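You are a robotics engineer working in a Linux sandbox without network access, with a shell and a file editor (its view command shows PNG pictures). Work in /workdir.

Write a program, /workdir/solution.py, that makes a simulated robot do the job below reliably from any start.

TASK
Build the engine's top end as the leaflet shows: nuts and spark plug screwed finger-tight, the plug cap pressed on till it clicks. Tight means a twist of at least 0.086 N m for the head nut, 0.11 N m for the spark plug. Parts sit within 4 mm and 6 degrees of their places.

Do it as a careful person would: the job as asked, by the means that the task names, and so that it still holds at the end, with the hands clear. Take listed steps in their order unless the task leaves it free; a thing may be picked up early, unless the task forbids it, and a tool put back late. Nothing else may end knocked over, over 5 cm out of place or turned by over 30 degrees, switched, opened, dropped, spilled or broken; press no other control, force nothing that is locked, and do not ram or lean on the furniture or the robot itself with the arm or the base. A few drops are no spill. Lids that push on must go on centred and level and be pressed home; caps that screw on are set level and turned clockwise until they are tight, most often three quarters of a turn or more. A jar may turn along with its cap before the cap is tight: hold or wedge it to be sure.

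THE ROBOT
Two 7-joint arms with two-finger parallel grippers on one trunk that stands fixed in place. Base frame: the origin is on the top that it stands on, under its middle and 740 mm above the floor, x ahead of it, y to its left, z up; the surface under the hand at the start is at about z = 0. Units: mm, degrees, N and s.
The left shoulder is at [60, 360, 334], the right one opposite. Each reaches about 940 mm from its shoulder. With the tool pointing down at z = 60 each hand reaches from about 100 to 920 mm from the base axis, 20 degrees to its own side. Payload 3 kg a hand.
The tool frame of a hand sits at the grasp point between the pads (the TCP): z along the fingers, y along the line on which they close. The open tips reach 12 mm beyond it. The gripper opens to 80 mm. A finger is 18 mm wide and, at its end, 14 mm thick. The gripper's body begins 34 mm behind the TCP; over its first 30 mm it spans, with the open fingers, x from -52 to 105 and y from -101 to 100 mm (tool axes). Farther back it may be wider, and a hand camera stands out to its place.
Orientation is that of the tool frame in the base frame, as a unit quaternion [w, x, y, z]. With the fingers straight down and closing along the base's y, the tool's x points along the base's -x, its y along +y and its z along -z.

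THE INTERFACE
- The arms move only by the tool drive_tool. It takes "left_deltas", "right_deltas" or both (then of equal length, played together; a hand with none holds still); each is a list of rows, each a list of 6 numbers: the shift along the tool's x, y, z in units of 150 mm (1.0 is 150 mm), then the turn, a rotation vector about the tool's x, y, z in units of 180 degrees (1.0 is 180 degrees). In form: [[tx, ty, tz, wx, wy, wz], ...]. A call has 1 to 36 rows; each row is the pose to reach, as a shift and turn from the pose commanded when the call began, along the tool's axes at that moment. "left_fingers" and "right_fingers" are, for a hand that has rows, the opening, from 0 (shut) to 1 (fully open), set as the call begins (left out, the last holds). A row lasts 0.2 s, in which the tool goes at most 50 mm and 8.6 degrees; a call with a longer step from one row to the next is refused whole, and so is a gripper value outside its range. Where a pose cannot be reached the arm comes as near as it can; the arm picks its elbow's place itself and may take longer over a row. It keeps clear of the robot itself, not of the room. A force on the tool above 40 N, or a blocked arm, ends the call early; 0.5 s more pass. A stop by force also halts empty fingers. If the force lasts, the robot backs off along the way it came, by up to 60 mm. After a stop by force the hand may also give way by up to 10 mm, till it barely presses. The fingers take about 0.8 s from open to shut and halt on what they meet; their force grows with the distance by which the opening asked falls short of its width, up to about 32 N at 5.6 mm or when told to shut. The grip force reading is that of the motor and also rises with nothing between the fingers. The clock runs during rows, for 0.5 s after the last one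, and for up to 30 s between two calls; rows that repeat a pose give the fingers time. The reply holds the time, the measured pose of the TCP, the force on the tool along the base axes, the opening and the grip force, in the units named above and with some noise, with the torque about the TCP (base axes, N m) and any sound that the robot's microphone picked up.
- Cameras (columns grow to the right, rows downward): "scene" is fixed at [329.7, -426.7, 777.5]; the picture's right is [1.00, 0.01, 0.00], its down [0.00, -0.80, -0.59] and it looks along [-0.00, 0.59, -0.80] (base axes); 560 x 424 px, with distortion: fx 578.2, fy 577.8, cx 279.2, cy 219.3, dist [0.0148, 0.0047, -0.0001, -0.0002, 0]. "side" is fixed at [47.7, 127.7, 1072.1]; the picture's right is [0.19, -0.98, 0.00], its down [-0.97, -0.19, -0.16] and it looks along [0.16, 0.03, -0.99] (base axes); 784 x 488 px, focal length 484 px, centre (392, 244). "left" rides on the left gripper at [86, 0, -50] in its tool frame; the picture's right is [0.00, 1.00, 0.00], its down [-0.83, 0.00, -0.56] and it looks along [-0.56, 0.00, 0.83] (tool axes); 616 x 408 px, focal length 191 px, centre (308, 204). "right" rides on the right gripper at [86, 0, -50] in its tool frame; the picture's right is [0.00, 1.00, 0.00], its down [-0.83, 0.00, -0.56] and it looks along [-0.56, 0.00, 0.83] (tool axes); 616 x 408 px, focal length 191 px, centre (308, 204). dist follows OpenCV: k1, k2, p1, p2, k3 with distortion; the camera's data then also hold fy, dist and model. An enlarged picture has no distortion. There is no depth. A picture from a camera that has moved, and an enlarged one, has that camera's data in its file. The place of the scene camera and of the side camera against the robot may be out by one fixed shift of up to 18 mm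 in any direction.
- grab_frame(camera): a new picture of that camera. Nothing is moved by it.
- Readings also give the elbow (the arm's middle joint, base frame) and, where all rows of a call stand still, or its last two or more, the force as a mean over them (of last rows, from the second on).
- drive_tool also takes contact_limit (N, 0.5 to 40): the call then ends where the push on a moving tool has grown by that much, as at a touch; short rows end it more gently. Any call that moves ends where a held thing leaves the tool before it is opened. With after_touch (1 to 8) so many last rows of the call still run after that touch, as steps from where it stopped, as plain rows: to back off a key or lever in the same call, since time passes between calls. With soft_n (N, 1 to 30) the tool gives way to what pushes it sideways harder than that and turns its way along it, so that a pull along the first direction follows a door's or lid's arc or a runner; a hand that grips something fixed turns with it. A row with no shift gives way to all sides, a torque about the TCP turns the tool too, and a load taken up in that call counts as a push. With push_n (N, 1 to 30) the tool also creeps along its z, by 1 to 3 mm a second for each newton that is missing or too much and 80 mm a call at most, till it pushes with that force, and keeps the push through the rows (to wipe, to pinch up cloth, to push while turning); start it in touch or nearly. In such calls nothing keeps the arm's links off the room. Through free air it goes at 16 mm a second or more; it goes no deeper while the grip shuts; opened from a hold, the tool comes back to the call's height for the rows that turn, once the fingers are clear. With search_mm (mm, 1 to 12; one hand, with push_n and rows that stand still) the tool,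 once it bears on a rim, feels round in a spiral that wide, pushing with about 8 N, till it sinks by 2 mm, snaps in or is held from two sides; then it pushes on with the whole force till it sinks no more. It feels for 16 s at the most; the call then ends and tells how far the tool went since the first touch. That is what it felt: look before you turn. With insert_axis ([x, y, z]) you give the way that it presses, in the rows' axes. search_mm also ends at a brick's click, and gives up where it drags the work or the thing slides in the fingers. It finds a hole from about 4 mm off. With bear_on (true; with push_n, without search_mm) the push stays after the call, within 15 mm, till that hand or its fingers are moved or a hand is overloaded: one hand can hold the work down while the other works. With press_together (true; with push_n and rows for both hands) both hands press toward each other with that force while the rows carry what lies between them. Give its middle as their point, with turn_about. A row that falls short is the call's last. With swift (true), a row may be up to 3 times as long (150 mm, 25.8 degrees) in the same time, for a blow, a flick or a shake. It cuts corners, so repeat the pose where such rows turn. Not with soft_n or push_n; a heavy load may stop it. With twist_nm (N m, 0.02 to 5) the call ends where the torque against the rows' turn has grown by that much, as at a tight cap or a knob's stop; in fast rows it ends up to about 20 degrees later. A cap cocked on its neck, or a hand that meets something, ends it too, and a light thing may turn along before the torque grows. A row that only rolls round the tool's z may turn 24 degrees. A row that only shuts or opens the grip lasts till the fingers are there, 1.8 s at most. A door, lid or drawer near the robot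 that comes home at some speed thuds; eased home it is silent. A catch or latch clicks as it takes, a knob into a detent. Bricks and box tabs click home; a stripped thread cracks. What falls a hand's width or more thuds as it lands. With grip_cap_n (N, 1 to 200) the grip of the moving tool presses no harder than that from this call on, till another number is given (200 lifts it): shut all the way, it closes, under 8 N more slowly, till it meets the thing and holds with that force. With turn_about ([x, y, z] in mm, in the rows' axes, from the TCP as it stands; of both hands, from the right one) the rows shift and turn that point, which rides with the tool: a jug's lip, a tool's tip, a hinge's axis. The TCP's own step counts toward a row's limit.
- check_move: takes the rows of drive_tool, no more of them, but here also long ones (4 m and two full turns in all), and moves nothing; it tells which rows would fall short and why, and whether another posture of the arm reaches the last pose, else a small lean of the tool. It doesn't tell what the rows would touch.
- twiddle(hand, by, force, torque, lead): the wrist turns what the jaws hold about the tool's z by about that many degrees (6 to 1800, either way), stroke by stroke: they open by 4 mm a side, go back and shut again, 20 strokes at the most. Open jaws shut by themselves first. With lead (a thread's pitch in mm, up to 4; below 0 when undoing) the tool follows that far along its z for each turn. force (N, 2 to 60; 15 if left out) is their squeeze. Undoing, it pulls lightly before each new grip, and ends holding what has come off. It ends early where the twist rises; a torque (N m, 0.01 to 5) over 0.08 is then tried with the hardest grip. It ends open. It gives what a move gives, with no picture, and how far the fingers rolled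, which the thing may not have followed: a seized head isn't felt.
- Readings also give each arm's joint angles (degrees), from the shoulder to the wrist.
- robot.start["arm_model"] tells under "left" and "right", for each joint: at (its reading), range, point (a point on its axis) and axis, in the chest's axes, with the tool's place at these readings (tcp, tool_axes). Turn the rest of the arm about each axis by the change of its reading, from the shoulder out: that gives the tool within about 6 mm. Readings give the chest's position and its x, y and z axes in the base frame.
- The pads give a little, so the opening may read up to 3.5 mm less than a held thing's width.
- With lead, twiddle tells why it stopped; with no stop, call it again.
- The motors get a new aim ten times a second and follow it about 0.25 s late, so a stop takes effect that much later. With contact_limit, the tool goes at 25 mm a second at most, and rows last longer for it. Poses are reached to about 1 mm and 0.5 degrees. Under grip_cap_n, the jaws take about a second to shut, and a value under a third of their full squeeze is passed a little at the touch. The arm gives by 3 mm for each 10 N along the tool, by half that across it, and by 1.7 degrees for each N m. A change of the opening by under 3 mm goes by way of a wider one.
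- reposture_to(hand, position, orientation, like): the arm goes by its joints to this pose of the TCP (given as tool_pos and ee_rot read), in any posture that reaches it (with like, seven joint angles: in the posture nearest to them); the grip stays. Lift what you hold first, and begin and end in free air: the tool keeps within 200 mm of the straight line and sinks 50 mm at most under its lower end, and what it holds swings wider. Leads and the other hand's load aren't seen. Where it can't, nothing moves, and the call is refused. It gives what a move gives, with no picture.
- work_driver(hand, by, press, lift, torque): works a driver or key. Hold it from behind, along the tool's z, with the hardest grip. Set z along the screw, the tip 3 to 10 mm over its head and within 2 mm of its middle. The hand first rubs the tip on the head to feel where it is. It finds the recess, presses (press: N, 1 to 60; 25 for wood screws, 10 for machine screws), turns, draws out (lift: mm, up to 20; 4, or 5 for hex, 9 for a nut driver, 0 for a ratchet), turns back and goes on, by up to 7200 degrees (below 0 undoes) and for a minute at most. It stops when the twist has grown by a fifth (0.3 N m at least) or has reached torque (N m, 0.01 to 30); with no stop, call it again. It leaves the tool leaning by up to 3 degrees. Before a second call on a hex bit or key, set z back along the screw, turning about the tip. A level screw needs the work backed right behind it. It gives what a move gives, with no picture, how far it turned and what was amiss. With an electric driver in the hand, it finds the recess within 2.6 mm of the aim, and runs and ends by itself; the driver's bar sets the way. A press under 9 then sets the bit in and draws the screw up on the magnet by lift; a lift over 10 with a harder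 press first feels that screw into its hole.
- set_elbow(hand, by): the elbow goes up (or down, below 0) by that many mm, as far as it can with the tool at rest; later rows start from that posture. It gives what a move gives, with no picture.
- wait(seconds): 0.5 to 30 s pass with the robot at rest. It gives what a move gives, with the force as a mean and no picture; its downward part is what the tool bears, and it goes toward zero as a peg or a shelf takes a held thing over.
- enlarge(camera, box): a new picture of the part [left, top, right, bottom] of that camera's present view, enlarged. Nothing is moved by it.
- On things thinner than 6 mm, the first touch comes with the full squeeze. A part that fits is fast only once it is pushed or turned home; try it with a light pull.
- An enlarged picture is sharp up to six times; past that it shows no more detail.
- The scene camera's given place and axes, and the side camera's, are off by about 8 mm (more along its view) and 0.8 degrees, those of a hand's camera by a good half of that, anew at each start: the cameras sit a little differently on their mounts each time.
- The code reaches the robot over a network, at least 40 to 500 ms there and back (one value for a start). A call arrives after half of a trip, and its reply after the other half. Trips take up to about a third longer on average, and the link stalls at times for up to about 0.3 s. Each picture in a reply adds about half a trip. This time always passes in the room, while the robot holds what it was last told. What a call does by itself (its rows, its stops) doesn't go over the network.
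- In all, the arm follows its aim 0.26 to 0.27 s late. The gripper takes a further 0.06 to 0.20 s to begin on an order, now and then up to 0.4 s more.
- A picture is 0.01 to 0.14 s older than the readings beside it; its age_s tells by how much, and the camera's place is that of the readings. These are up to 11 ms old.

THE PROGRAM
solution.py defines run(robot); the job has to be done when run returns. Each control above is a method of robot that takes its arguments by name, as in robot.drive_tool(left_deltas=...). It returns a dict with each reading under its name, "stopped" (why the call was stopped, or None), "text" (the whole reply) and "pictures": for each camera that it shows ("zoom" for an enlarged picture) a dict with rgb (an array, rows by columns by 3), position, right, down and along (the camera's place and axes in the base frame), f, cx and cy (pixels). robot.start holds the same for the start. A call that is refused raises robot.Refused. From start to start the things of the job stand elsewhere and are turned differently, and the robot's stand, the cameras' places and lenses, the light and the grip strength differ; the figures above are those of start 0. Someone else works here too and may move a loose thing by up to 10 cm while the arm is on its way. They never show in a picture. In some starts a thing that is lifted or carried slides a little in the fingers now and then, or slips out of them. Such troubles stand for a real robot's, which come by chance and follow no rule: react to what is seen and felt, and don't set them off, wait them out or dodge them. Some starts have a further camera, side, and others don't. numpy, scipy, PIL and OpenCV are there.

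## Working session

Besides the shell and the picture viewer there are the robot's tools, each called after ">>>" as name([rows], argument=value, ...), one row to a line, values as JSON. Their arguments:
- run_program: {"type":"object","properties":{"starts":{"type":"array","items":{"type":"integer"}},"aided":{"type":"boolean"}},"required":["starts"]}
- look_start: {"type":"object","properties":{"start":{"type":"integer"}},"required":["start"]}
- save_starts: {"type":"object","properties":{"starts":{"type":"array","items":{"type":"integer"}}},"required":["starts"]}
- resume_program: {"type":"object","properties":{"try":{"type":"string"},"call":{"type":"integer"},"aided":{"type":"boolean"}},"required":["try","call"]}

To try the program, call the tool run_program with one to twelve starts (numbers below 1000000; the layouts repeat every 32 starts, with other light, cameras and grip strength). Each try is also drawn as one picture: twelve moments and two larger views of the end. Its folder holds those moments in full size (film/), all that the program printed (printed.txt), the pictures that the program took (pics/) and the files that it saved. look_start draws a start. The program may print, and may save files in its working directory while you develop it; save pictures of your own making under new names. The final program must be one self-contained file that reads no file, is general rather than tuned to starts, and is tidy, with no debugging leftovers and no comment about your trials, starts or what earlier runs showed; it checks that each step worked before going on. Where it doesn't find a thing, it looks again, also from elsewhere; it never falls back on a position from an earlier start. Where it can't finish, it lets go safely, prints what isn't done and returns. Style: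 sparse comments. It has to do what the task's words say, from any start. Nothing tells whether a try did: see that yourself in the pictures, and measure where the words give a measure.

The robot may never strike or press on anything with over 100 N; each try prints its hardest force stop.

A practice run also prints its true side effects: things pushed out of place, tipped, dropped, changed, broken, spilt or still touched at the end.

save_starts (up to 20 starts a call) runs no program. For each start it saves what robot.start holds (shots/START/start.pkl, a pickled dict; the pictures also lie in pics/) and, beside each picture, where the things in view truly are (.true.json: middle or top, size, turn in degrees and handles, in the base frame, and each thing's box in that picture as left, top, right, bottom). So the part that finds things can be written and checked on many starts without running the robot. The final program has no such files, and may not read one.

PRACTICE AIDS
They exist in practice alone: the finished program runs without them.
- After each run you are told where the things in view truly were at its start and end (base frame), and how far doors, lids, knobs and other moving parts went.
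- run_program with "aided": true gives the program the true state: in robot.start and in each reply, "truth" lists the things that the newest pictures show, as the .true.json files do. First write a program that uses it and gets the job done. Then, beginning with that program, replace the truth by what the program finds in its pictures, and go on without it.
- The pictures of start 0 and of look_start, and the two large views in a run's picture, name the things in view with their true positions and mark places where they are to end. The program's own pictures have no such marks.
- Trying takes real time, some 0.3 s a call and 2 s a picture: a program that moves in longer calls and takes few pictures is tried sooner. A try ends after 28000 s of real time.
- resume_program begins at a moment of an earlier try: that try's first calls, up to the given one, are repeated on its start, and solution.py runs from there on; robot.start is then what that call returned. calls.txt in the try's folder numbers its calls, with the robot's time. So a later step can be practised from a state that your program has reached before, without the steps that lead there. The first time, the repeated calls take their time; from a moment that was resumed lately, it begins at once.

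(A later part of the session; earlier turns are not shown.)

```bash
cd /workdir; cut -c1-230 runs/036_start224/log.txt | sed -n '14,200p' | grep -v "^.\{0,20\}in hand" | head -150
```

```text
[68 76s p15] found nut 1.07 [ -21.98 -174.93    8.2 ] 0.00 None
[68 76s p15] found nut 1.05 [-112.48 -169.89    8.18] 0.00 None
[68 76s p15] found nut 0.82 [107.   -24.9    8.79] 0.00 None
[68 76s p15] found dowel 0.82 [-191.15 -188.4     7.87] 0.00 None
[68 76s p15] found dowel 0.81 [-228.27   27.69    8.  ] 0.00 None
[68 76s p15] survey [('barrel', -77.0, 350.0, 34.0, 0, 0.9), ('head', 81.0, 197.0, 12.0, 0, 0.98), ('base gasket', -75.0, 245.0, 20.0, 0, 1.02), ('head gasket', -75.0, 145.0, 19.0, 0, 0.85), ('spark plug', 82.0, 70.0, 37.0, 0, 0.9
[68 76s p15] checkpoint 0
[68 76s p15] ===== reed valve real 337 cpu 68 mem 229
[68 76s p15] take reed valve right 0.00 [-0. -0. 47.] 39 [-152.9  -117.02   -0.68] 0.00
[72 114s p16] confirm reed valve [1.02 1.02] [ 0.75 -0.25  0.02]
[75 117s p17] confirm reed valve [0.65] [ 0.03 -0.1   0.21]
[77 120s p17] gripped 23.80 [-0.2 -0.7 -1.5] [ 0.04 -0.63 46.92]
[85 132s p18] host [-0.02  0.16  0.13] 0.51 [0. 0. 0.]
[96 143s p18] fed 0 0.80 [  0.16  -0.18 -28.2 ] [-1.59 -2.8   5.05]
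[102 152s p19] inspect reed valve [-0.04 -0.02 -0.03] [ 1.   0.5 -1. ] 2.00 [2.   1.94 1.77 1.45 0.84 0.83 0.77 0.66 0.58 0.42 0.29 0.21]
[102 152s p19]   sits [ 0.24  0.5  -0.  ] 0.09
[102 152s p19] truth []
[102 152s p19] checkpoint 1
[102 152s p19] ===== dowel real 491 cpu 84 mem 229
[102 152s p19] take dowel right 0.00 [ 0.  0. 16.] 24 [-191.15 -188.4    -0.13] 0.00
[107 165s p20] confirm dowel [0.92 0.92] [ 0.47 -0.77 -0.03]
[110 169s p21] confirm dowel [1.08] [-0.07 -0.01  0.06]
[112 171s p21] gripped 9.40 [-0.19 -0.2   0.95] [ 0.96  0.48 16.87]
[121 184s p22] host [ 0.26 -0.38 -0.08] 0.37 [0. 0. 0.]
[144 205s p22] fed 0 -0.36 [ -0.72   0.51 -47.36] [-0.4  -0.71 -1.23]
[148 211s p23] inspect dowel [ 0.46 -0.28 -0.07] [-0. -0. -0.] 0.75 [0.37 0.75 0.65 0.37 0.27 0.52 0.5  0.27 0.18 0.1  0.33 0.62]
[155 224s p24] inspect dowel [0.17 0.33 0.22] [-0. -0.  1.] 1.84 [0.98 1.75 1.84 0.36 0.2  0.22 0.18 0.11 0.06 0.06 0.05 0.17]
[155 224s p24] truth []
[155 224s p24] checkpoint 2
[155 224s p24] ===== dowel real 627 cpu 87 mem 229
[155 224s p24] take dowel right 0.00 [ 0.  0. 16.] 24 [-228.27   27.69   -0.  ] 0.00
[162 237s p24] astray from the route [ 57.9   1.6  28.9 121.8  -0.7  56.8   7.1] [ 40.68   2.04  46.37 121.73  -1.76  56.87   8.  ]
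[166 247s p25] confirm dowel [-0.] [0.02 0.1  0.  ]
[166 247s p25] moved False 0.00
[167 247s p26] search dowel [-228.27   27.69    8.  ]
[182 269s p27] found dowel 1.04 [-167.21   42.45    7.99] 0.00 None
[182 269s p27] searched [(-167.0, 42.0, 8.0, 0, 1.04)] cpu 92
[182 269s p27] take dowel right 0.00 [ 0.  0. 16.] 24 [-167.21   42.45   -0.01] 0.00
[190 284s p28] confirm dowel [0.92 0.92] [ 0.15 -0.15 -0.03]
[193 288s p29] confirm dowel [1.2] [-0.07 -0.09 -0.06]
[195 290s p29] gripped 9.40 [0.1  0.19 0.37] [-0.4  -0.09 16.27]
[198 296s p29] astray from the route [ 48.3   1.5  15.9 121.7  -0.2  56.6 -75.3] [ 67.07   1.55  -2.91 121.61   0.32  56.67 -76.  ]
[199 297s p29] astray from the route [ 48.3   1.5  15.9 121.7  -0.2  56.6 -75.8] [ 67.07   1.55  -2.91 121.61   0.32  56.67 -76.  ]
[200 298s p29] astray from the route [ 48.3   1.5  15.9 121.7  -0.2  56.6 -75.8] [ 67.07   1.55  -2.91 121.61   0.32  56.67 -76.  ]
[204 302s p30] host [-0.04  0.08  0.03] 0.41 [0. 0. 0.]
[222 320s p30] fed 0 -0.03 [  1.     1.16 -47.03] [0.68 0.02 1.08]
[229 332s p31] inspect dowel [ 0.2   0.69 -0.04] [ 0. -0.  1.] 2.48 [1.92 2.43 2.48 0.64 0.23 0.36 0.34 0.19 0.15 0.23 0.2  0.09]
[229 332s p31] truth []
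[229 332s p31] checkpoint 3
[229 332s p31] ===== base gasket real 804 cpu 94 mem 229
[229 332s p31] take barrel left 30.01 [-34.5   0.   70. ] 43 [-77.36 350.26   0.84] 0.01
[235 349s p31] REFUSED reposture_to was refused: it found no way there; nothing moved {'position': array([479.89,  90.14, 716.  ]), 'like': array([ 26.93, -23.32, -11.53, 112.84,  77.91,  73.99, -15.67])} left [(array([ 18.6, -30.
[236 351s p31] astray from the route [ -0.7 -26.7   7.3 104.4  66.7  99.4 -15.4] [ 47.27  16.95 -52.38 152.4  147.92 -29.87 -44.  ]
[241 358s p32] confirm barrel [1.01 1.01] [-0.22 -1.12 -0.42]
[244 361s p33] confirm barrel [0.48] [-0.18  0.21 -0.27]
[246 364s p33] gripped 32.50 [0.3 0.1 1. ] [34.18 33.72 60.86]
[247 366s p33] NOTE drive_tool stopped in row 5 (left hand): the held thing left the tool; the commanded pose is now the measured one ['stopped in row 5 (left hand): the held thing left the tool; the commanded pose is now the meas
[247 366s p33] TROUBLE the barrel slipped out of the fingers
[249 368s p33] search barrel [-77.79 349.06  33.43]
[276 388s p37] found barrel 0.90 [-75.63 349.62  33.34] 0.00 None
[276 388s p37] survey [('head', 81.0, 197.0, 12.0, 0, 0.98), ('base gasket', -75.0, 245.0, 20.0, 0, 1.02), ('head gasket', -75.0, 145.0, 19.0, 0, 0.85), ('spark plug', 82.0, 70.0, 37.0, 0, 0.91), ('plug cap', -36.0, -127.0, 24.0, 
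[276 388s p37] searched [(-76.0, 350.0, 33.0, 0, 0.9)] cpu 114
[276 388s p37] take barrel left 60.00 [-34.5   0.   70. ] 43 [-75.64 349.62   0.34] 0.00
[281 411s p38] confirm barrel [0.92 0.92] [ 0.43 -0.68 -0.07]
[284 415s p39] confirm barrel [0.88] [0.01 0.11 0.28]
[286 417s p39] gripped 31.70 [-0.7 -1.6  0.2] [-60.1  -34.23  34.93]
[288 420s p39] NOTE drive_tool stopped in row 5 (left hand): the held thing left the tool; the commanded pose is now the measured one ['heard: thud', 'stopped in row 5 (left hand): the held thing left the tool; the commanded pose 
[288 420s p39] TROUBLE the barrel slipped out of the fingers
[290 423s p39] search barrel [-77.04 348.64 213.97]
[319 447s p43] found barrel 1.06 [ -5.34 223.15  33.31] 0.00 None
[319 447s p43] survey [('head', 81.0, 197.0, 12.0, 0, 0.98), ('base gasket', -75.0, 245.0, 20.0, 0, 1.02), ('head gasket', -75.0, 145.0, 19.0, 0, 0.85), ('spark plug', 82.0, 70.0, 37.0, 0, 0.91), ('plug cap', -36.0, -127.0, 24.0, 
[319 447s p43] searched [(-5.0, 223.0, 33.0, 0, 1.06)] cpu 133
[319 447s p43] take barrel right 0.00 [ 0.  0. 68.] 80 [ -5.35 223.15   0.31] 0.00
[327 484s p44] confirm barrel [1.01 1.01] [ 1.03 -1.07  0.39]
[330 487s p45] confirm barrel [0.84] [ 0.04 -0.09  0.08]
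[332 490s p45] gripped 65.90 [1.18 0.42 1.28] [-0.26 -0.5  68.  ]
[351 517s p46] set down [-201.62  -18.35   -0.01] [0.53 1.15 3.85]
[353 520s p46] take base gasket left 10.00 [-28.   0.   9.] 77 [-75.39 245.29  18.82] 0.00
[364 540s p47] confirm base gasket [-0.01] [ 1.09 -0.93 -0.08]
[364 540s p47] moved False 0.00
[365 540s p48] search base gasket [-75.39 245.29  19.57]
[386 576s p51] examined base gasket [-44.86 230.25  11.62] 2 [('base gasket', np.float64(1.0), 22), ('base gasket', np.float64(0.34), 0), ('base gasket', np.float64(0.34), 0), ('base gasket', np.float64(0.31), 7)]
[386 576s p51] found base gasket 0.75 [-44.39 230.14  13.05] 22.47 None
[386 576s p51] searched [(-44.0, 230.0, 13.0, 22, 0.75)] cpu 156
[386 576s p51] take base gasket left 22.47 [-0.03 25.42 15.24] 77 [-44.67 230.15  12.36] 22.47
[389 583s p52] confirm base gasket [0.84 0.84] [-0.19  0.19  0.43]
[392 587s p53] confirm base gasket [0.86] [ 0.01 -0.1  -0.34]
[394 589s p53] gripped 0.20 [ 0.3 -0.8  0.6] [25.52  0.76 15.44]
[396 592s p53] TROUBLE the base gasket was not gripped
[401 600s p54] inspect base gasket [-0.07 -0.13 -0.08] [ 0.  0. -1.] 0.00 [ 0.   -0.01 -0.03 -0.04 -0.05 -0.07 -0.08 -0.09 -0.11 -0.12 -0.13 -0.15]
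[407 610s p55] inspect base gasket [0.26 0.04 0.  ] [ 0.  0. -1.] 0.00 [ 0.   -0.01 -0.03 -0.04 -0.05 -0.07 -0.08 -0.09 -0.11 -0.12 -0.13 -0.15]
[407 610s p55] search base gasket [-44.57 230.24  13.14]
[426 643s p58] examined base gasket [-44.85 230.29  13.18] 2 [('base gasket', np.float64(1.0), 22), ('base gasket', np.float64(0.36), 0), ('base gasket', np.float64(0.36), 0), ('base gasket', np.float64(0.02), 20)]
[426 643s p58] found base gasket 1.00 [-44.47 230.15  13.74] 22.39 None
[426 643s p58] searched [(-44.0, 230.0, 14.0, 22, 1.0)] cpu 169
[426 643s p58] take base gasket left 22.39 [-0.02 25.73 14.51] 77 [-44.75 230.15  13.05] 22.39
[429 651s p59] confirm base gasket [0.82 0.82] [ 0.1  -0.04 -0.28]
[432 654s p60] confirm base gasket [0.83] [-0.05 -0.02 -0.05]
[434 657s p60] gripped 0.00 [-0.9  0.4  1.3] [26.11  0.28 14.62]
[436 660s p60] TROUBLE the base gasket was not gripped
[441 668s p61] inspect base gasket [-0.08 -0.37 -0.17] [ 0.  0. -1.] 0.00 [ 0.   -0.01 -0.03 -0.04 -0.05 -0.07 -0.08 -0.09 -0.11 -0.12 -0.13 -0.15]
[446 679s p62] inspect base gasket [ 0.18 -0.05  0.03] [ 0.  0. -1.] 0.00 [ 0.   -0.01 -0.03 -0.04 -0.05 -0.07 -0.08 -0.09 -0.11 -0.12 -0.13 -0.15]
[448 684s p63] inspect base gasket [-0.11 -0.25 -0.  ] [ 0.  0. -1.] 0.00 [ 0.   -0.01 -0.03 -0.04 -0.05 -0.07 -0.08 -0.09 -0.11 -0.12 -0.13 -0.15]
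[448 684s p63] search base gasket [-44.42 230.09  13.41]
[468 718s p66] examined base gasket [-44.79 230.52  11.9 ] 2 [('base gasket', np.float64(1.0), 22), ('base gasket', np.float64(0.33), 0), ('base gasket', np.float64(0.33), 0), ('base gasket', np.float64(0.15), 20)]
[468 718s p66] found base gasket 0.75 [-44.59 229.87  13.44] 22.19 None
[468 718s p66] searched [(-45.0, 230.0, 13.0, 22, 0.75)] cpu 186
[468 718s p66] take base gasket left 22.19 [-0.01 25.7  14.64] 77 [-44.87 229.87  12.75] 22.19
[471 726s p67] confirm base gasket [0.83 0.83] [0.08 0.4  0.17]
[474 729s p68] confirm base gasket [0.84] [-0.06 -0.05 -0.05]
[476 732s p68] gripped 0.00 [0.9 0.  0.1] [26.08  0.03 14.89]
[478 734s p68] TROUBLE the base gasket was not gripped
[482 742s p69] inspect base gasket [-0.21 -0.21 -0.16] [ 0.  0. -1.] 0.00 [ 0.   -0.01 -0.03 -0.04 -0.05 -0.07 -0.08 -0.09 -0.11 -0.12 -0.13 -0.15]
[486 750s p70] inspect base gasket [ 0.08 -0.24  0.11] [ 0.  0. -1.] 0.00 [ 0.   -0.01 -0.03 -0.04 -0.05 -0.07 -0.08 -0.09 -0.11 -0.12 -0.13 -0.15]
[486 750s p70] search base gasket [-44.57 230.21  13.56]
[508 785s p73] examined base gasket [-44.95 229.7   12.33] 2 [('base gasket', np.float64(0.92), 22), ('base gasket', np.float64(0.37), 0), ('base gasket', np.float64(0.37), 0), ('base gasket', np.float64(0.29), 0)]
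[522 809s p75] examined base gasket [-44.95 229.7   12.33] 2 [('base gasket', np.float64(0.88), 22), ('base gasket', np.float64(0.23), 0), ('base gasket', np.float64(0.22), 0), ('base gasket', np.float64(0.14), 22)]
[618 946s p87] survey [('head', 81.0, 197.0, 12.0, 0, 0.98), ('head gasket', -75.0, 145.0, 19.0, 0, 0.85), ('spark plug', 82.0, 70.0, 37.0, 0, 0.91), ('plug cap', -36.0, -127.0, 24.0, 0, 0.89), ('nut', -54.0, -287.0, 9.0, 0, 1.09)
[618 946s p87] searched [] cpu 248
[618 946s p87] search base gasket None
[693 1039s p98] survey [('head', 81.0, 197.0, 12.0, 0, 0.98), ('head gasket', -75.0, 145.0, 19.0, 0, 0.85), ('spark plug', 82.0, 70.0, 37.0, 0, 0.91), ('plug cap', -36.0, -127.0, 24.0, 0, 0.89), ('nut', -54.0, -287.0, 9.0, 0, 1.09
[693 1039s p98] searched [] cpu 284
[693 1039s p98] TROUBLE the base gasket was not found
[697 1052s p99] inspect base gasket [-0.08 -0.05 -0.05] [ 0.  0. -1.] 0.00 [ 0.   -0.01 -0.03 -0.04 -0.05 -0.07 -0.08 -0.09 -0.11 -0.12 -0.13 -0.15]
[702 1062s p100] inspect base gasket [ 0.21 -0.15  0.04] [ 0.  0. -1.] 0.00 [ 0.   -0.01 -0.03 -0.04 -0.05 -0.07 -0.08 -0.09 -0.11 -0.12 -0.13 -0.15]
[704 1067s p101] inspect base gasket [-0.06 -0.17  0.  ] [ 0.  0. -1.] 0.00 [ 0.   -0.01 -0.03 -0.04 -0.05 -0.07 -0.08 -0.09 -0.11 -0.12 -0.13 -0.15]
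[704 1067s p101] search base gasket [  0.     0.   100.75]
[756 1145s p109] examined base gasket [-44.56 230.64  13.38] 2 [('base gasket', np.float64(0.99), 22), ('base gasket', np.float64(0.32), 0), ('base gasket', np.float64(0.32), 0), ('base gasket', np.float64(0.18), 16)]
[756 1145s p109] found base gasket 0.99 [-44.62 230.05  13.58] 22.42 None
[756 1145s p109] survey [('head', 81.0, 197.0, 12.0, 0, 0.98), ('head gasket', -75.0, 145.0, 19.0, 0, 0.85), ('spark plug', 82.0, 70.0, 37.0, 0, 0.91), ('plug cap', -36.0, -127.0, 24.0, 0, 0.89), ('nut', -54.0, -287.0, 9.0, 0, 1.0
[756 1145s p109] searched [(-45.0, 230.0, 14.0, 22, 0.99)] cpu 320
[756 1145s p109] take base gasket left 22.42 [-0.01 25.69 14.61] 77 [-44.91 230.05  12.89] 22.42
[759 1151s p110] confirm base gasket [0.86 0.86] [ 0.13  0.17 -0.22]
[762 1154s p111] confirm base gasket [0.84] [-0.11  0.02 -0.03]
[764 1157s p111] gripped 0.00 [ 1.1 -0.3 -0.4] [25.22  0.15 14.41]
[766 1160s p111] TROUBLE the base gasket was not gripped
[769 1166s p112] inspect base gasket [0.15 0.09 0.09] [ 0.  0. -1.] 0.00 [ 0.   -0.01 -0.03 -0.04 -0.05 -0.07 -0.08 -0.09 -0.11 -0.12 -0.13 -0.15]
[774 1176s p113] inspect base gasket [0.27 0.17 0.14] [ 0.  0. -1.] 0.00 [ 0.   -0.01 -0.03 -0.04 -0.05 -0.07 -0.08 -0.09 -0.11 -0.12 -0.13 -0.15]
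[779 1189s p114] inspect base gasket [ 0.7   0.13 -0.03] [ 0.  0. -1.] 0.00 [ 0.   -0.01 -0.03 -0.04 -0.05 -0.07 -0.08 -0.09 -0.11 -0.12 -0.13 -0.15]
[779 1189s p114] search base gasket [-44.6  230.24  13.34]
[803 1232s p117] examined base gasket [-44.97 230.52  11.75] 2 [('base gasket', np.float64(0.98), 23), ('base gasket', np.float64(0.33), 0), ('base gasket', np.float64(0.33), 0), ('base gasket', np.float64(0.26), 5)]
[803 1232s p117] found base gasket 0.73 [-44.55 229.66  13.08] 22.50 None
[803 1232s p117] searched [(-45.0, 230.0, 13.0, 23, 0.73)] cpu 333
[803 1232s p117] take base gasket left 22.50 [-0.02 25.43 15.2 ] 77 [-44.84 229.66  12.38] 22.50
[806 1239s p118] confirm base gasket [0.87 0.87] [-0.05  0.5   0.64]
[809 1243s p119] confirm base gasket [0.87] [ 0.06 -0.01 -0.24]
[811 1245s p119] gripped 0.00 [-0.6 -0.1 -0.3] [25.47 -0.25 15.24]
[813 1248s p119] TROUBLE the base gasket was not gripped
[818 1256s p120] inspect base gasket [-0.27 -0.3  -0.22] [ 0.  0. -1.] 0.00 [ 0.   -0.01 -0.03 -0.04 -0.05 -0.07 -0.08 -0.09 -0.11 -0.12 -0.13 -0.15]
[820 1261s p121] inspect base gasket [0.21 0.16 0.04] [ 0.  0. -1.] 0.00 [ 0.   -0.01 -0.03 -0.04 -0.05 -0.07 -0.08 -0.09 -0.11 -0.12 -0.13 -0.15]
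```

```bash
cd /workdir; cut -c1-230 runs/036_start253/log.txt | sed -n '8,200p' | grep -v "^.\{0,20\}in hand" | head -130
```

```text
[48 63s p10] found base gasket 0.97 [-74.98 245.05  19.32] 0.00 None
[48 63s p10] found head gasket 0.81 [-75.1  145.19  19.42] 0.00 None
[48 63s p10] found spark plug 1.20 [ -38.56 -277.18   36.56] 0.00 None
[48 63s p10] found reed valve 0.88 [ -15.42 -333.55   24.81] 0.00 None
[48 63s p10] found plug cap 0.92 [ 127.28 -270.37   24.54] 0.00 None
[48 63s p10] found nut 1.07 [  -0.44 -236.45    8.53] 0.00 None
[48 63s p10] found nut 0.91 [-101.76   38.89    8.93] 0.00 None
[48 63s p10] found nut 0.79 [125.78  29.27   8.48] 0.00 None
[48 63s p10] found nut 0.77 [ 93.48 -10.22   8.6 ] 0.00 None
[48 63s p10] found dowel 0.92 [-102.63  -45.9     8.16] 0.00 None
[48 63s p10] found dowel 0.77 [-261.65 -335.64    7.99] 0.00 None
[48 63s p10] survey [('barrel', -189.0, -47.0, 33.0, 0, 0.97), ('head', -231.0, 104.0, 13.0, 0, 1.17), ('base gasket', -75.0, 245.0, 19.0, 0, 0.97), ('head gasket', -75.0, 145.0, 19.0, 0, 0.81), ('spark plug', -39.0, -277.0, 37.0,
[48 63s p10] checkpoint 0
[48 63s p10] ===== reed valve real 222 cpu 60 mem 227
[48 63s p10] take nut left 30.00 [ 0.  0. 23.] 20 [ 93.48 -10.22  -0.4 ] 0.00
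[52 103s p11] confirm nut [1.06 1.06] [ 0.48  0.37 -0.02]
[55 108s p12] confirm nut [0.91] [ 0.05 -0.09 -0.05]
[57 111s p12] gripped 13.70 [-0.4 -0.4  0.1] [-11.46  -0.24  19.7 ]
[71 133s p13] set down [ 19.78 198.88  -1.07] [-1.59 -1.12  3.41]
[73 136s p13] take reed valve left 0.00 [ 0. -0. 47.] 39 [ -15.42 -333.55   -0.19] 0.00
[82 166s p14] confirm reed valve [0.75 0.75] [-0.17 -0.03 -0.16]
[85 171s p15] confirm reed valve [0.57] [ 0.06 -0.14 -0.16]
[87 174s p15] gripped 24.20 [ 0.81  0.78 -0.59] [-0.01  0.42 45.94]
[100 198s p16] host [ 0.09 -0.08 -0.09] 0.45 [0. 0. 0.]
[107 206s p16] caught 0 24.19 [-0.55  0.95 -4.81] [-0.64 -2.02  8.17]
[133 236s p16] fed 3 0.49 [  1.4    0.63 -28.51] [-0.94 -1.92  4.27]
[137 243s p17] inspect reed valve [-0.34 -0.12  0.14] [-0.  -0.5 -1. ] 1.78 [1.78 1.69 1.29 0.86 0.84 0.82 0.74 0.49 0.31 0.22 0.16 0.12]
[137 243s p17]   sits [ 0.83 -0.62 -0.  ] 0.53
[137 243s p17] truth []
[137 243s p17] checkpoint 1
[137 243s p17] ===== dowel real 606 cpu 87 mem 227
[137 243s p17] take dowel left 20.00 [-0.   -0.   16.58] 24 [-261.65 -335.64   -0.01] 0.00
[141 251s p17] REFUSED reposture_to was refused: it found no way there; nothing moved {'position': array([371.66, 557.96, 281.4 ]), 'like': array([ 105.35,   56.23, -103.65,  166.  ,  -47.83,   39.26,   50.91])} left [(array([  98
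[143 253s p17] REFUSED reposture_to was refused: it found no way there; nothing moved {'position': array([371.66, 557.96, 281.4 ]), 'like': array([ 105.35,   56.23, -103.65,  166.  ,  -47.83,   39.26,   50.91])} left [(array([ 101
[145 255s p17] REFUSED reposture_to was refused: it found no way there; nothing moved {'position': array([371.66, 557.96, 281.4 ]), 'like': array([ 105.35,   56.23, -103.65,  166.  ,  -47.83,   39.26,   50.91])} left [(array([ 102
[147 256s p17] REFUSED reposture_to was refused: it found no way there; nothing moved {'position': array([371.66, 557.96, 281.4 ]), 'like': array([ 105.35,   56.23, -103.65,  166.  ,  -47.83,   39.26,   50.91])} left [(array([ 103
[153 266s p18] confirm dowel [1.14 1.14] [ 0.21  0.83 -0.02]
[156 270s p19] confirm dowel [1.08] [ 0.03 -0.08  0.13]
[158 273s p19] gripped 9.00 [-0.54 -0.02 -0.03] [ 5.65 -0.17 15.63]
[171 295s p20] host [ 0.28  0.34 -0.15] 0.37 [0. 0. 0.]
[188 318s p20] fed 0 -0.12 [  1.08  -0.38 -47.12] [ 0.3  -0.97 -0.43]
[192 324s p21] inspect dowel [0.09 0.08 0.03] [ 0. -0.  0.] 0.65 [0.45 0.65 0.58 0.22 0.12 0.15 0.23 0.14 0.12 0.15 0.1  0.07]
[196 332s p22] inspect dowel [ 0.16 -0.21  0.04] [ 0. -0. 11.] 0.90 [0.44 0.63 0.6  0.53 0.38 0.61 0.79 0.64 0.28 0.17 0.13 0.29]
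[201 343s p23] inspect dowel [ 0.07 -0.19 -0.  ] [0. 0. 1.] 0.85 [0.79 0.79 0.85 0.77 0.29 0.11 0.08 0.1  0.11 0.13 0.13 0.17]
[201 343s p23] search dowel [-23.  23. 101.]
[216 374s p26] examined dowel [ 46.97 -98.48  14.01] 2 [('dowel', np.float64(0.36), 91), ('dowel', np.float64(0.34), 91), ('dowel', np.float64(0.29), 0), ('dowel', np.float64(0.25), 0)]
[223 394s p28] examined dowel [-50.54  63.55  11.12] 2 [('dowel', np.float64(0.27), 90), ('dowel', np.float64(0.25), 0), ('dowel', np.float64(0.23), 0), ('dowel', np.float64(0.22), 89)]
[232 412s p30] examined dowel [49.39 63.93 11.11] 2 [('dowel', np.float64(0.59), 93), ('dowel', np.float64(0.32), 92), ('dowel', np.float64(0.29), 0), ('dowel', np.float64(0.26), 0)]
[239 429s p32] examined dowel [49.39 63.93 11.11] 2 [('dowel', np.float64(0.48), 93), ('dowel', np.float64(0.48), 93), ('dowel', np.float64(0.18), 94), ('dowel', np.float64(0.16), 90)]
[251 454s p34] examined dowel [-47.83 -99.21  14.01] 2 [('dowel', np.float64(0.32), 90), ('dowel', np.float64(0.24), 92), ('dowel', np.float64(0.22), 92), ('dowel', np.float64(0.22), 0)]
[263 476s p37] examined dowel [-49.91  65.16  11.07] 2 [('dowel', np.float64(0.65), 89), ('dowel', np.float64(0.64), 91), ('dowel', np.float64(0.57), 93), ('dowel', np.float64(0.37), 0)]
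[263 476s p37] found dowel 0.65 [-50.78  66.44  10.47] 88.89 None
[263 476s p37] searched [(-103.0, -46.0, 8.0, 0, 0.92), (-51.0, 66.0, 10.0, 89, 0.65)] cpu 109
[263 476s p37] take barrel left 50.00 [34.5  0.  70. ] 43 [-188.63  -46.57    0.43] 0.00
[268 503s p38] confirm barrel [0.88 0.88] [-0.07  0.29 -0.07]
[271 507s p39] confirm barrel [0.88] [ 0.14 -0.1  -0.09]
[273 510s p39] gripped 31.50 [ 0.4  -0.07  0.27] [-53.9  -34.76  45.88]
[287 531s p40] set down [-239.89  260.03    0.39] [-1.17 -0.11  4.44]
[289 535s p40] take dowel left 0.00 [ 0.  0. 16.] 24 [-102.63  -45.9     0.16] 0.00
[300 559s p40] astray from the route [  10.9   11.5  -65.3  160.3 -145.   -18.    92.4] [  -7.31    8.19  -42.92  158.26 -160.19  -16.66  111.  ]
[301 561s p40] astray from the route [  10.6   11.5  -65.2  160.3 -145.   -18.    92.2] [  -7.31    8.19  -42.92  158.26 -160.19  -16.66  111.  ]
[302 562s p40] astray from the route [  10.6   11.5  -65.2  160.3 -145.   -18.    92.2] [  -7.31    8.19  -42.92  158.26 -160.19  -16.66  111.  ]
[304 563s p41] confirm dowel [0.97 0.97] [ 0.08 -0.17 -0.01]
[307 568s p42] confirm dowel [0.97] [ 0.01  0.01 -0.05]
[309 571s p42] gripped 9.30 [-0.07 -0.71  5.74] [ 0.01  0.55 15.72]
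[321 591s p43] host [ 0.18 -0.08 -0.01] 0.44 [0. 0. 0.]
[355 629s p43] fed 0 0.30 [  0.    -0.47 -46.7 ] [-0.58  0.44 -0.45]
[359 634s p44] inspect dowel [-0.04  0.07  0.01] [ 0.  0. 17.] 1.79 [1.34 1.34 1.07 0.21 0.08 0.06 0.07 0.08 0.07 0.05 0.06 0.1 ]
[359 634s p44] regrip dowel left [-3.2   2.69 19.98] 110.00
[367 650s p44] gripped 8.60 [-0.56  1.2   0.38] [-9.41 -0.2  18.75]
[369 653s p44] caught 0 5.40 [ 0.58 -0.01  0.33] [-1.06 -0.3   5.98]
[413 698s p44] not fed 5.40
[413 698s p44] TROUBLE the dowel goes no farther
[421 715s p45] inspect dowel [0.55 0.18 0.11] [ 0. -0. 16.] 0.97 [0.39 0.77 0.77 0.32 0.04 0.04 0.04 0.04 0.04 0.03 0.03 0.04]
[423 719s p46] inspect dowel [ 0.29 -0.51  0.13] [ 0. -0. 16.] 1.76 [0.35 0.26 0.11 0.08 0.09 0.07 0.07 0.06 0.07 0.06 0.05 0.05]
[423 719s p46] regrip dowel left [-3.62  4.31 18.25] 109.00
[432 737s p46] gripped 8.80 [1.53 0.02 0.67] [12.86  0.75 13.95]
[434 739s p46] caught 0 5.31 [-0.15 -0.66 -0.33] [ 1.33 -0.98  8.07]
[482 788s p46] not fed 5.31
[482 788s p46] TROUBLE the dowel goes no farther
[489 800s p47] inspect dowel [ 0.38 -0.63  0.08] [ 0.  0. 16.] 1.44 [0.41 0.31 0.2  0.06 0.05 0.05 0.06 0.06 0.06 0.07 0.07 0.06]
[489 800s p47] regrip dowel left [-3.62  4.31 18.25] 109.00
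[497 816s p47] gripped 8.80 [-0.12 -0.44  0.15] [13.19  0.33 13.83]
[499 818s p47] caught 0 5.41 [ 0.2  -0.14 -0.  ] [ 0.48 -1.24  7.95]
[557 879s p47] not fed 5.61
[557 879s p47] TROUBLE the dowel goes no farther
[564 890s p48] inspect dowel [ 0.42 -0.37 -0.04] [ 0.  0. 17.] 1.34 [0.24 0.28 0.22 0.08 0.07 0.07 0.07 0.06 0.05 0.06 0.06 0.06]
[564 890s p48] regrip dowel left [-3.2   2.69 19.98] 110.00
[573 912s p48] gripped 8.90 [0.53 0.12 0.76] [-9.9  -0.42 17.68]
[575 914s p48] caught 0 5.42 [-0.53  0.17 -0.15] [-0.87 -1.48  6.96]
[621 962s p48] not fed 5.31
[621 962s p48] TROUBLE the dowel goes no farther
[629 978s p49] inspect dowel [ 0.35  0.26 -0.01] [ 0.  0. 16.] 1.63 [0.27 0.35 0.18 0.05 0.04 0.05 0.06 0.05 0.05 0.04 0.04 0.04]
[629 978s p49] truth []
[629 978s p49] checkpoint 2
[629 978s p49] ===== dowel real 1993 cpu 143 mem 227
[629 978s p49] TROUBLE no hand gets at the dowel
[631 993s p50] inspect dowel [ 0.1   0.33 -0.08] [ 0.  0. 33.] 0.52 [0.42 0.12 0.09 0.08 0.11 0.18 0.14 0.08 0.06 0.07 0.08 0.12]
[635 1002s p51] inspect dowel [-0.2   0.32  0.07] [ 0.  0. 39.] 0.26 [0.22 0.15 0.13 0.14 0.14 0.1  0.09 0.09 0.09 0.07 0.08 0.09]
[637 1006s p52] inspect dowel [-0.16 -0.19 -0.05] [ 0.  0. -1.] 0.48 [0.48 0.09 0.07 0.09 0.1  0.18 0.28 0.16 0.07 0.07 0.07 0.09]
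[637 1006s p52] search dowel [-50.78  66.44  10.47]
[645 1014s p53] examined dowel [-58.76 110.31   5.13] 0 []
[655 1043s p55] examined dowel [-50.85  63.75  11.08] 2 [('dowel', np.float64(0.64), 90), ('dowel', np.float64(0.58), 91), ('dowel', np.float64(0.12), 89), ('dowel', np.float64(0.1), 90)]
[664 1064s p57] examined dowel [-50.85  63.75  11.08] 2 [('dowel', np.float64(0.54), 90), ('dowel', np.float64(0.47), 93), ('dowel', np.float64(0.37), 0), ('dowel', np.float64(0.37), 0)]
[700 1112s p62] examined dowel [-56.22 214.78   5.02] 0 []
[705 1152s p63] examined dowel [ 137.4  -427.16    5.15] 1 [('dowel', np.float64(0.43), 90), ('dowel', np.float64(0.16), 0)]
[715 1173s p65] examined dowel [  47.48 -186.3    37.37] 2 [('dowel', np.float64(0.33), 90), ('dowel', np.float64(0.32), 90), ('dowel', np.float64(0.32), 90), ('dowel', np.float64(0.32), 90)]
[722 1188s p67] examined dowel [  47.47 -186.31   37.35] 2 [('dowel', np.float64(0.22), 90), ('dowel', np.float64(0.2), 90), ('dowel', np.float64(0.17), 91), ('dowel', np.float64(0.1), 90)]
[761 1277s p73] examined dowel [  43.15 -301.96   37.1 ] 2 [('dowel', np.float64(0.4), 89), ('dowel', np.float64(0.18), 89), ('dowel', np.float64(0.13), 91), ('dowel', np.float64(0.09), 90)]
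[767 1293s p74] examined dowel [-51.76 281.14   5.06] 1 [('dowel', np.float64(0.16), 91), ('dowel', np.float64(0.15), 90), ('dowel', np.float64(0.14), 0), ('dowel', np.float64(0.07), 90)]
[778 1322s p76] examined dowel [  77.47 -302.12   37.11] 2 [('dowel', np.float64(0.56), 92), ('dowel', np.float64(0.31), 93), ('dowel', np.float64(0.25), 90), ('dowel', np.float64(0.13), 92)]
[787 1344s p78] examined dowel [  77.47 -302.12   37.11] 2 [('dowel', np.float64(0.49), 91), ('dowel', np.float64(0.42), 91), ('dowel', np.float64(0.32), 90), ('dowel', np.float64(0.31), 90)]
[791 1350s p80] examined dowel [  55.32 -301.98   37.04] 2 [('dowel', np.float64(0.29), 90), ('dowel', np.float64(0.12), 90), ('dowel', np.float64(0.12), 90), ('dowel', np.float64(0.05), 90)]
[803 1373s p82] examined dowel [ -55.6  -104.56    8.63] 2 [('dowel', np.float64(0.47), 92), ('dowel', np.float64(0.32), 0), ('dowel', np.float64(0.32), 0), ('dowel', np.float64(0.22), 92)]
[811 1388s p83] examined dowel [ -55.6  -104.56    8.63] 1 [('dowel', np.float64(0.61), 0), ('dowel', np.float64(0.51), 90), ('dowel', np.float64(0.26), 90), ('dowel', np.float64(0.11), 89)]
[811 1388s p83] examined dowel [-94.84 178.14   5.69] 0 []
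[853 1472s p88] examined dowel [-291.24  260.33    5.1 ] 1 [('dowel', np.float64(0.17), 90)]
[861 1490s p90] examined dowel [  46.98 -301.77   38.67] 2 [('dowel', np.float64(0.28), 90), ('dowel', np.float64(0.17), 90), ('dowel', np.float64(0.07), 90)]
[863 1492s p91] examined dowel [ 135.98 -429.36    5.06] 1 [('dowel', np.float64(0.31), 90)]
[869 1505s p93] examined dowel [  55.13 -246.59   37.79] 2 [('dowel', np.float64(0.5), 93), ('dowel', np.float64(0.49), 91), ('dowel', np.float64(0.11), 93)]
[870 1509s p93] NOTE drive_tool None ["left hand out of reach, approached as far as the arm can: row 12 (row 12: the arm would meet the robot's body; short by 7.0 mm and 5.0 degrees)"]
[876 1522s p95] examined dowel [  55.13 -246.59   37.79] 2 [('dowel', np.float64(0.51), 92), ('dowel', np.float64(0.12), 0), ('dowel', np.float64(0.05), 0), ('dowel', np.float64(0.0), 90)]
[876 1522s p95] survey [('head', -231.0, 104.0, 13.0, 0, 1.17), ('base gasket', -75.0, 245.0, 19.0, 0, 0.97), ('head gasket', -75.0, 145.0, 19.0, 0, 0.81), ('spark plug', -39.0, -277.0, 37.0, 0, 1.2), ('plug cap', 127.0, -270.0, 2
[876 1522s p95] searched [] cpu 265
[876 1522s p95] search dowel None
[915 1620s p101] examined dowel [  51.29 -111.21   10.81] 2 [('dowel', np.float64(0.48), 0), ('dowel', np.float64(0.48), 0), ('dowel', np.float64(0.34), 93), ('dowel', np.float64(0.22), 0)]
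[925 1643s p103] examined dowel [  51.29 -111.21   10.81] 2 [('dowel', np.float64(0.34), 0), ('dowel', np.float64(0.27), 89), ('dowel', np.float64(0.14), 0), ('dowel', np.float64(0.1), 91)]
[932 1660s p105] examined dowel [  58.95 -266.5     9.65] 2 [('dowel', np.float64(0.21), 90), ('dowel', np.float64(0.2), 90), ('dowel', np.float64(0.17), 90), ('dowel', np.float64(0.08), 92)]
[962 1697s p109] examined dowel [-53.86 207.94   5.22] 0 []
[973 1754s p111] examined dowel [-54.14 186.85   5.13] 2 [('dowel', np.float64(0.14), 89), ('dowel', np.float64(0.06), 88), ('dowel', np.float64(0.04), 90), ('dowel', np.float64(0.04), 89)]
```

```bash
cd /workdir; export OMP_NUM_THREADS=1; cat v4.py; cat src/60_view.py | sed -n '1,254p'
```

```text
from d2 import *
# crop round a point of the engine frame: run:idx,... ; env P, S
import os
P=vec(*eval(os.environ.get('P','0,0,105')));S=float(os.environ.get('S',110));ims=[]
for a in sys.argv[1:]:
    r,idx=a.split(':');V=load(r)
    for i in map(int,idx.split(',')):
        v=V[i];E=Pose(*v.rec['E']);c=v.project(E.at(P));h=S/2*v.scale(E.at(P));s=400/(2*h)
        im=cv2.warpAffine(v.rgb[...,::-1],np.array([[s,0,-(c[0]-h)*s],[0,s,-(c[1]-h)*s]]),(400,400),flags=cv2.INTER_CUBIC)
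        d=E.local(v.pose.p)-P
        ims.append(label((255*(im[::-1,::-1]/255.)**.8).astype('u1').copy(),f"{r[-3:]} {i} {v.rec['tag']} az{np.degrees(np.arctan2(d[1],d[0])):.0f} el{np.degrees(np.arcsin(d[2]/norm(d))):.0f}"))
cv2.imwrite('v/a.png',mont(ims,4))
def sample(image, uv):
    flat = uv.reshape(-1, 2).astype(np.float32)
    rows = np.pad(flat, ((0, -len(flat) % 4096 + 4096), (0, 0))).reshape(-1, 4096, 2)
    found = cv2.remap(image, rows, None, cv2.INTER_LINEAR, borderValue=(128,) * 4)
    return found.reshape(-1, image.shape[2])[:len(flat)].reshape(*uv.shape[:-1], -1)


def packed(field):
    return np.clip(64 * field + 128.5, 0, 255).astype(np.uint8)


def unpacked(field):
    return (field - np.float32(128)) / 64


def doubled(normals):
    x, y = normals[..., 0], normals[..., 1]
    return np.stack([x * x - y * y, 2 * x * y], -1)


def edge_field(image):
    """Thin ridges on a picture's sharp edges, near 1 whatever their contrast, as cosine and sine of twice their normal."""
    xx = yy = xy = soft = 0
    for channel in cv2.split(image):
        smooth = cv2.GaussianBlur(np.sqrt(channel + np.float32(4)), (0, 0), 0.8)
        gx, gy = cv2.Scharr(smooth, -1, 1, 0) / 32, cv2.Scharr(smooth, -1, 0, 1) / 32
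        xx, yy, xy = xx + gx * gx, yy + gy * gy, xy + gx * gy
        soft = soft + cv2.GaussianBlur(gx, (0, 0), 3) ** 2 + cv2.GaussianBlur(gy, (0, 0), 3) ** 2
    sharp = np.maximum(np.sqrt(xx + yy) - np.sqrt(soft), 0) ** 2
    floor = np.float32(0.01 + 4 * np.percentile(sharp[::3, ::3], 60))
    return np.dstack([xx - yy, 2 * xy]) * (sharp / (xx + yy + 1e-6) / (cv2.dilate(sharp, np.ones((3, 3))) + floor))[..., None]


def by_direction(normals, weights):
    """Shares out the weights of edge points among six directions."""
    return weights[..., None] * (normals @ (turn(Z, np.arange(0, 180, 30)) @ X)[:, :2].T) ** 4


def all_round(sums, weights):
    """One score from the sums of edges by direction, in which the weakest counts for half: a mere line scores low."""
    total = weights.sum(-1, keepdims=True) + 1e-6
    return (sums.sum(-1) / total[..., 0] + (sums / (weights + 0.004 * total)).min(-1)) / 2


class View:
    """A picture, the pose of its camera, and the bodies that stand in its way."""

    def __init__(self, picture, mount=Pose()):
        axes = np.array([picture["right"], picture["down"], picture["along"]]).T
        self.given = Pose(picture["position"], Rotation.from_matrix(axes).as_matrix())
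        self.pose = self.given @ mount
        self.rgb, self.f = picture["rgb"], float(picture["f"])
        self.centre = np.float32([picture["cx"] - 0.5, picture["cy"] - 0.5])
        self.screens, self.fields = [], {}

    def behind(self, solids):
        """The same view with more things in its way."""
        corners = np.c_[(vec(*self.rgb.shape[1::-1]) * ((0, 0), (1, 0), (1, 1), (0, 1)) - self.centre) / self.f, np.ones(4)]
        inward = unit(np.cross(corners, np.roll(corners, -1, 0)))
        other = copy.copy(self)
        other.screens = self.screens + [block(s) for s in solids if (inward @ self.pose.local(s.pose.p)).min() > -norm(s.half)]
        return other

    def pixels(self, seen):
        return self.centre + self.f * seen[..., :2] / np.maximum(seen[..., 2:], 1e-3)

    def project(self, points):
        return self.pixels(self.pose.local(points))

    def scale(self, point):
        return self.f / max(self.pose.local(point)[2], 20)

    def shows(self, points, border=2):
        uv = self.project(points)
        ok = (uv > border).all(1) & (uv < vec(*self.rgb.shape[1::-1]) - 1 - border).all(1)
        for body in self.screens:
            ok[ok] = ~body.hides(points[ok], self.pose.p)
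        return ok

    def colours(self, points):
        return sample(self.rgb, self.project(points))[self.shows(points)] + 3.0 if len(points) else np.zeros((0, 3))

    def field(self, blur=0.0):
        level = round(2 * np.log2(blur)) if blur > 0.7 else None
        if not self.fields:
            self.fields[None] = packed(edge_field(self.rgb))
        if level not in self.fields:
            sigma = 2 ** (level / 2)
            gain = np.float32(np.hypot(1, sigma / 0.9) ** 0.8)
            self.fields[level] = packed(gain * cv2.GaussianBlur(unpacked(self.fields[None]), (0, 0), sigma))
        return self.fields[level]

    def edges(self, shape, pose):
        points, tangents, weights = shape.seen_from(pose.local(self.pose.p))
        keep = self.shows(pose.at(points))
        return points[keep], tangents[keep], weights[keep]

    def trace(self, points, tangents):
        """Where edge points (camera frame) show, their normals there, and how much they are foreshortened."""
        uv = self.pixels(points)
        along = (self.pixels(points + 0.1 * tangents) - uv) * points[..., 2:] / (0.1 * self.f)
        length = np.maximum(norm(along, axis=-1), 1e-6)
        return uv, along[..., ::-1] * vec(1, -1) / length[..., None], length

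    def response(self, uv, normals, blur=0.0):
        return dot(unpacked(sample(self.field(blur), uv)), doubled(normals))


def match(shape, views, poses, blur):
    """How well the shape's edges show, 0 to 1, at each of some poses that lie near the first."""
    R, p = np.array([x.R for x in poses]), np.array([x.p for x in poses])
    sums, counts = np.zeros((2, len(poses), 6))
    for view in views:
        points, tangents, weights = view.edges(shape, poses[0])
        if len(points) < 8:
            continue
        thin = slice(None, None, len(points) * len(poses) // 60000 + 1)
        rot = (view.pose.R.T @ R).transpose(0, 2, 1)
        uv, normals, length = view.trace(points[thin] @ rot + view.pose.local(p)[:, None], tangents[thin] @ rot)
        shares = by_direction(normals, weights[thin] * length * thin.step)
        sums += np.einsum("np,npd->nd", np.minimum(view.response(uv, normals, blur * view.scale(poses[0].p)), 1), shares)
        counts += shares.sum(1)
    return all_round(sums, counts)


def scan(shape, view, rests, spots, blur):
    """The match of the shape in each of some poses about the origin, moved to each of some spots near one another."""
    middle = spots.mean(0)
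    shifts = np.float32((spots - middle) @ view.pose.R).T[:, :, None]
    field = view.field(blur * view.scale(middle))
    scores = np.zeros((len(rests), len(spots)))
    for k, rest in enumerate(rests):
        seen = view.pose.inv @ (rest + middle)
        points, tangents, weights = shape.seen_from(seen.inv.p, 130)
        _, normals, length = view.trace(seen.at(points), tangents @ seen.R.T)
        x, y, z = np.float32(seen.at(points)).T[:, None] + shifts
        u, v = view.centre[0] + view.f * x / z, view.centre[1] + view.f * y / z
        found = unpacked(cv2.remap(field, u, v, cv2.INTER_LINEAR, borderValue=(128, 128)))
        shares = by_direction(normals, weights * length)
        wanted = np.float32(doubled(normals)[:, :, None] * shares[:, None]).reshape(-1, 6)
        scores[k] = all_round(found.reshape(len(spots), -1) @ wanted, shares.sum(0))
    return scores


def sweep(shape, view, rests, spots, grain, count=1):
    """The poses, best first and apart from one another, that match best among all rests at all spots."""
    middle = rests[0].at(shape.points.mean(0))
    scores, chosen = np.zeros(len(spots)), np.zeros(len(spots), int)
    patches = (spots[:, :2] - spots[:, :2].min(0, initial=1e4)) // min(125, 60 * grain) @ (1, 1000)
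    for patch in np.unique(patches):
        near = np.flatnonzero(patches == patch)
        near = near[view.shows(spots[near] + middle)]
        if len(near):
            table = scan(shape, view, rests, spots[near], grain / 2)
            scores[near], chosen[near] = table.max(0), table.argmax(0)
    found = []
    while len(found) < count and scores.max(initial=0) > 0.08:
        k = scores.argmax()
        found.append(rests[chosen[k]] + spots[k])
        scores[norm(spots - spots[k], axis=1) < 6 * grain] = 0
    return found


def grid(xs, ys, step):
    return np.stack(np.meshgrid(np.arange(*xs, step), np.arange(*ys, step), 0.0), -1).reshape(-1, 3)


def register(view, shape, pose, reach=0, doubt=30.0):
    """The shift across the line of sight that lays a shape on its picture, and how well it then fits."""
    across = aligning(Z, unit(pose.p - view.pose.p))[:, :2]
    x = np.zeros(2)
    if reach:
        shifts = grid((-reach, reach), (-reach, reach), 1.5)[:, :2]
        x = shifts[scan(shape, view, [Pose((0, 0, 0), pose.R)], pose.p + shifts @ across.T, 1.2).argmax()]
    x = adjust(shape, [view], lambda x, _: pose + across @ x, (doubt, doubt), (1.0, 0.5, 0.25), x)
    return across @ x, match(shape, [view], [pose + across @ x], 0.3)[0]


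def adjust(shape, views, place, spread, widths, start=None):
    """Moves the parameters of place(x, view), the shape's pose as that view takes it, till the edges fit.

    `spread` is how far each parameter is expected to be from zero; `widths` (mm) narrow down the search for edges.
    """
    spread = np.array(spread, float)
    x = np.zeros(len(spread)) if start is None else np.array(start, float)
    for width in widths:
        rates, profiles, weights = [], [], []
        offsets = np.linspace(-4 * width, 4 * width, 33)
        for view in views:
            pose = place(x, view)
            points, tangents, w = view.edges(shape, pose)
            if len(points) < 8:
                continue
            seen = view.pose.inv @ pose
            uv, normals, length = view.trace(seen.at(points), tangents @ seen.R.T)
            scale = view.f / seen.at(points)[:, 2]
            moved = [view.project(place(x + 0.01 * e, view).at(points)) - uv for e in np.eye(len(x))]
            rates.append(100 * dot(np.array(moved), normals).T / scale[:, None])
            line = uv[:, None] + normals[:, None] * np.multiply.outer(scale, offsets)[..., None]
            profiles.append(np.maximum(view.response(line, normals[:, None], width * scale.mean() / 5), 0) ** 2)
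            weights.append(w * length)
        if not rates:
            break
        J, profile, w = np.vstack(rates), np.vstack(profiles), np.concatenate(weights)
        step = np.zeros(len(x))
        for _ in range(15):
            pull = profile * np.exp(-0.5 * ((offsets - (J @ step)[:, None]) / width) ** 2)
            mass = pull.sum(1)
            trust = w * mass / (mass + 0.4 / width) / (6 * width ** 2)
            target = pull @ offsets / (mass + 1e-9)
            step = np.linalg.solve((J.T * trust) @ J + np.diag(spread ** -2), J.T @ (trust * target) - x / spread ** 2)
        x = x + step
    return x


def rim_scores(view, poses):
    """How plainly the top rim of a dowel breaks the even stripes of its stud, at each of some poses along the stud."""
    azimuth = np.degrees(np.arctan2(*(view.pose.p - poses[0].p)[1::-1]))
    arc = turn(Z, azimuth + np.linspace(-60, 60, 15)) @ (4.6 * X) + 16 * Z
    points = np.array([pose.p + arc + Z * np.arange(-1, 1.1, 0.5)[:, None, None] for pose in poses])
    light = np.sqrt(sample(view.rgb, view.project(points)).mean(-1) + 4)
    steps = abs(light[:, 2:] - light[:, :-2]).mean((1, 2))
    return steps / (np.median(steps) + 0.1) / 5


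def sheet_scores(view, poses):
    """How well the green ends at the base gasket's outline, at any tilt, with its highest corner at each of some poses."""
    rim, scores = GASKET.points[abs(GASKET.points).max(1) > 30][::3, :2], []
    for k, pose in enumerate(poses):
        tilts = np.array([t for t in itertools.product(range(-5, 6), repeat=2) if np.abs(t).sum() <= min(k / 2, 5)])
        heights = 1 + tilts @ rim.T / STUDS[-1][0] - abs(tilts).sum(1)[:, None]
        points = np.array([pose.at(np.c_[scale * rim, 0 * rim[:, 0]] + heights[..., None] * Z) for scale in (0.94, 1.06)])
        r, g, b = np.moveaxis(sample(view.rgb, view.project(points)) + 3.0, -1, 0)
        inside, outside = (g > 1.17 * r) & (g > 1.05 * b)
        shown = view.shows(points.reshape(-1, 3)).reshape(g.shape).all(0)
        scores.append(((inside & ~outside & shown).sum(1) / (shown.sum(1) + 1)).max() - 0.006 * k)
    return np.array(scores) / 0.45


def edge_scores(kind, view, poses):
    """Each of some poses, eased by a little to where the part's edges show best, and its score; over 1 is a sighting."""
    spins = np.arange(0, 60, 7.5) if kind.period == 60 else (0, -1.5, 1.5) if kind.period else (0,)
    play = [0 * Z, *grid((-1, 1.1), (-1, 1.1), 0.5)]
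    sets = [[pose @ upright((0, 0, 0), spin) + shift for spin in spins for shift in play] for pose in poses]
    table = np.array([match(kind.shape, [view], near, 0.5) for near in sets]) / kind.usual
    return [near[k] for near, k in zip(sets, table.argmax(1))], table.max(1) / 0.58


def nudged(pose, x, pivot=None):
    """A pose shifted by x[:3] and turned by x[3:] about a point, both in the axes that it is given in."""
    pivot, R = pose.p if pivot is None else pivot, turn(x[3:6])
    return Pose(pivot + R @ (pose.p - pivot) + x[:3], R @ pose.R)
```

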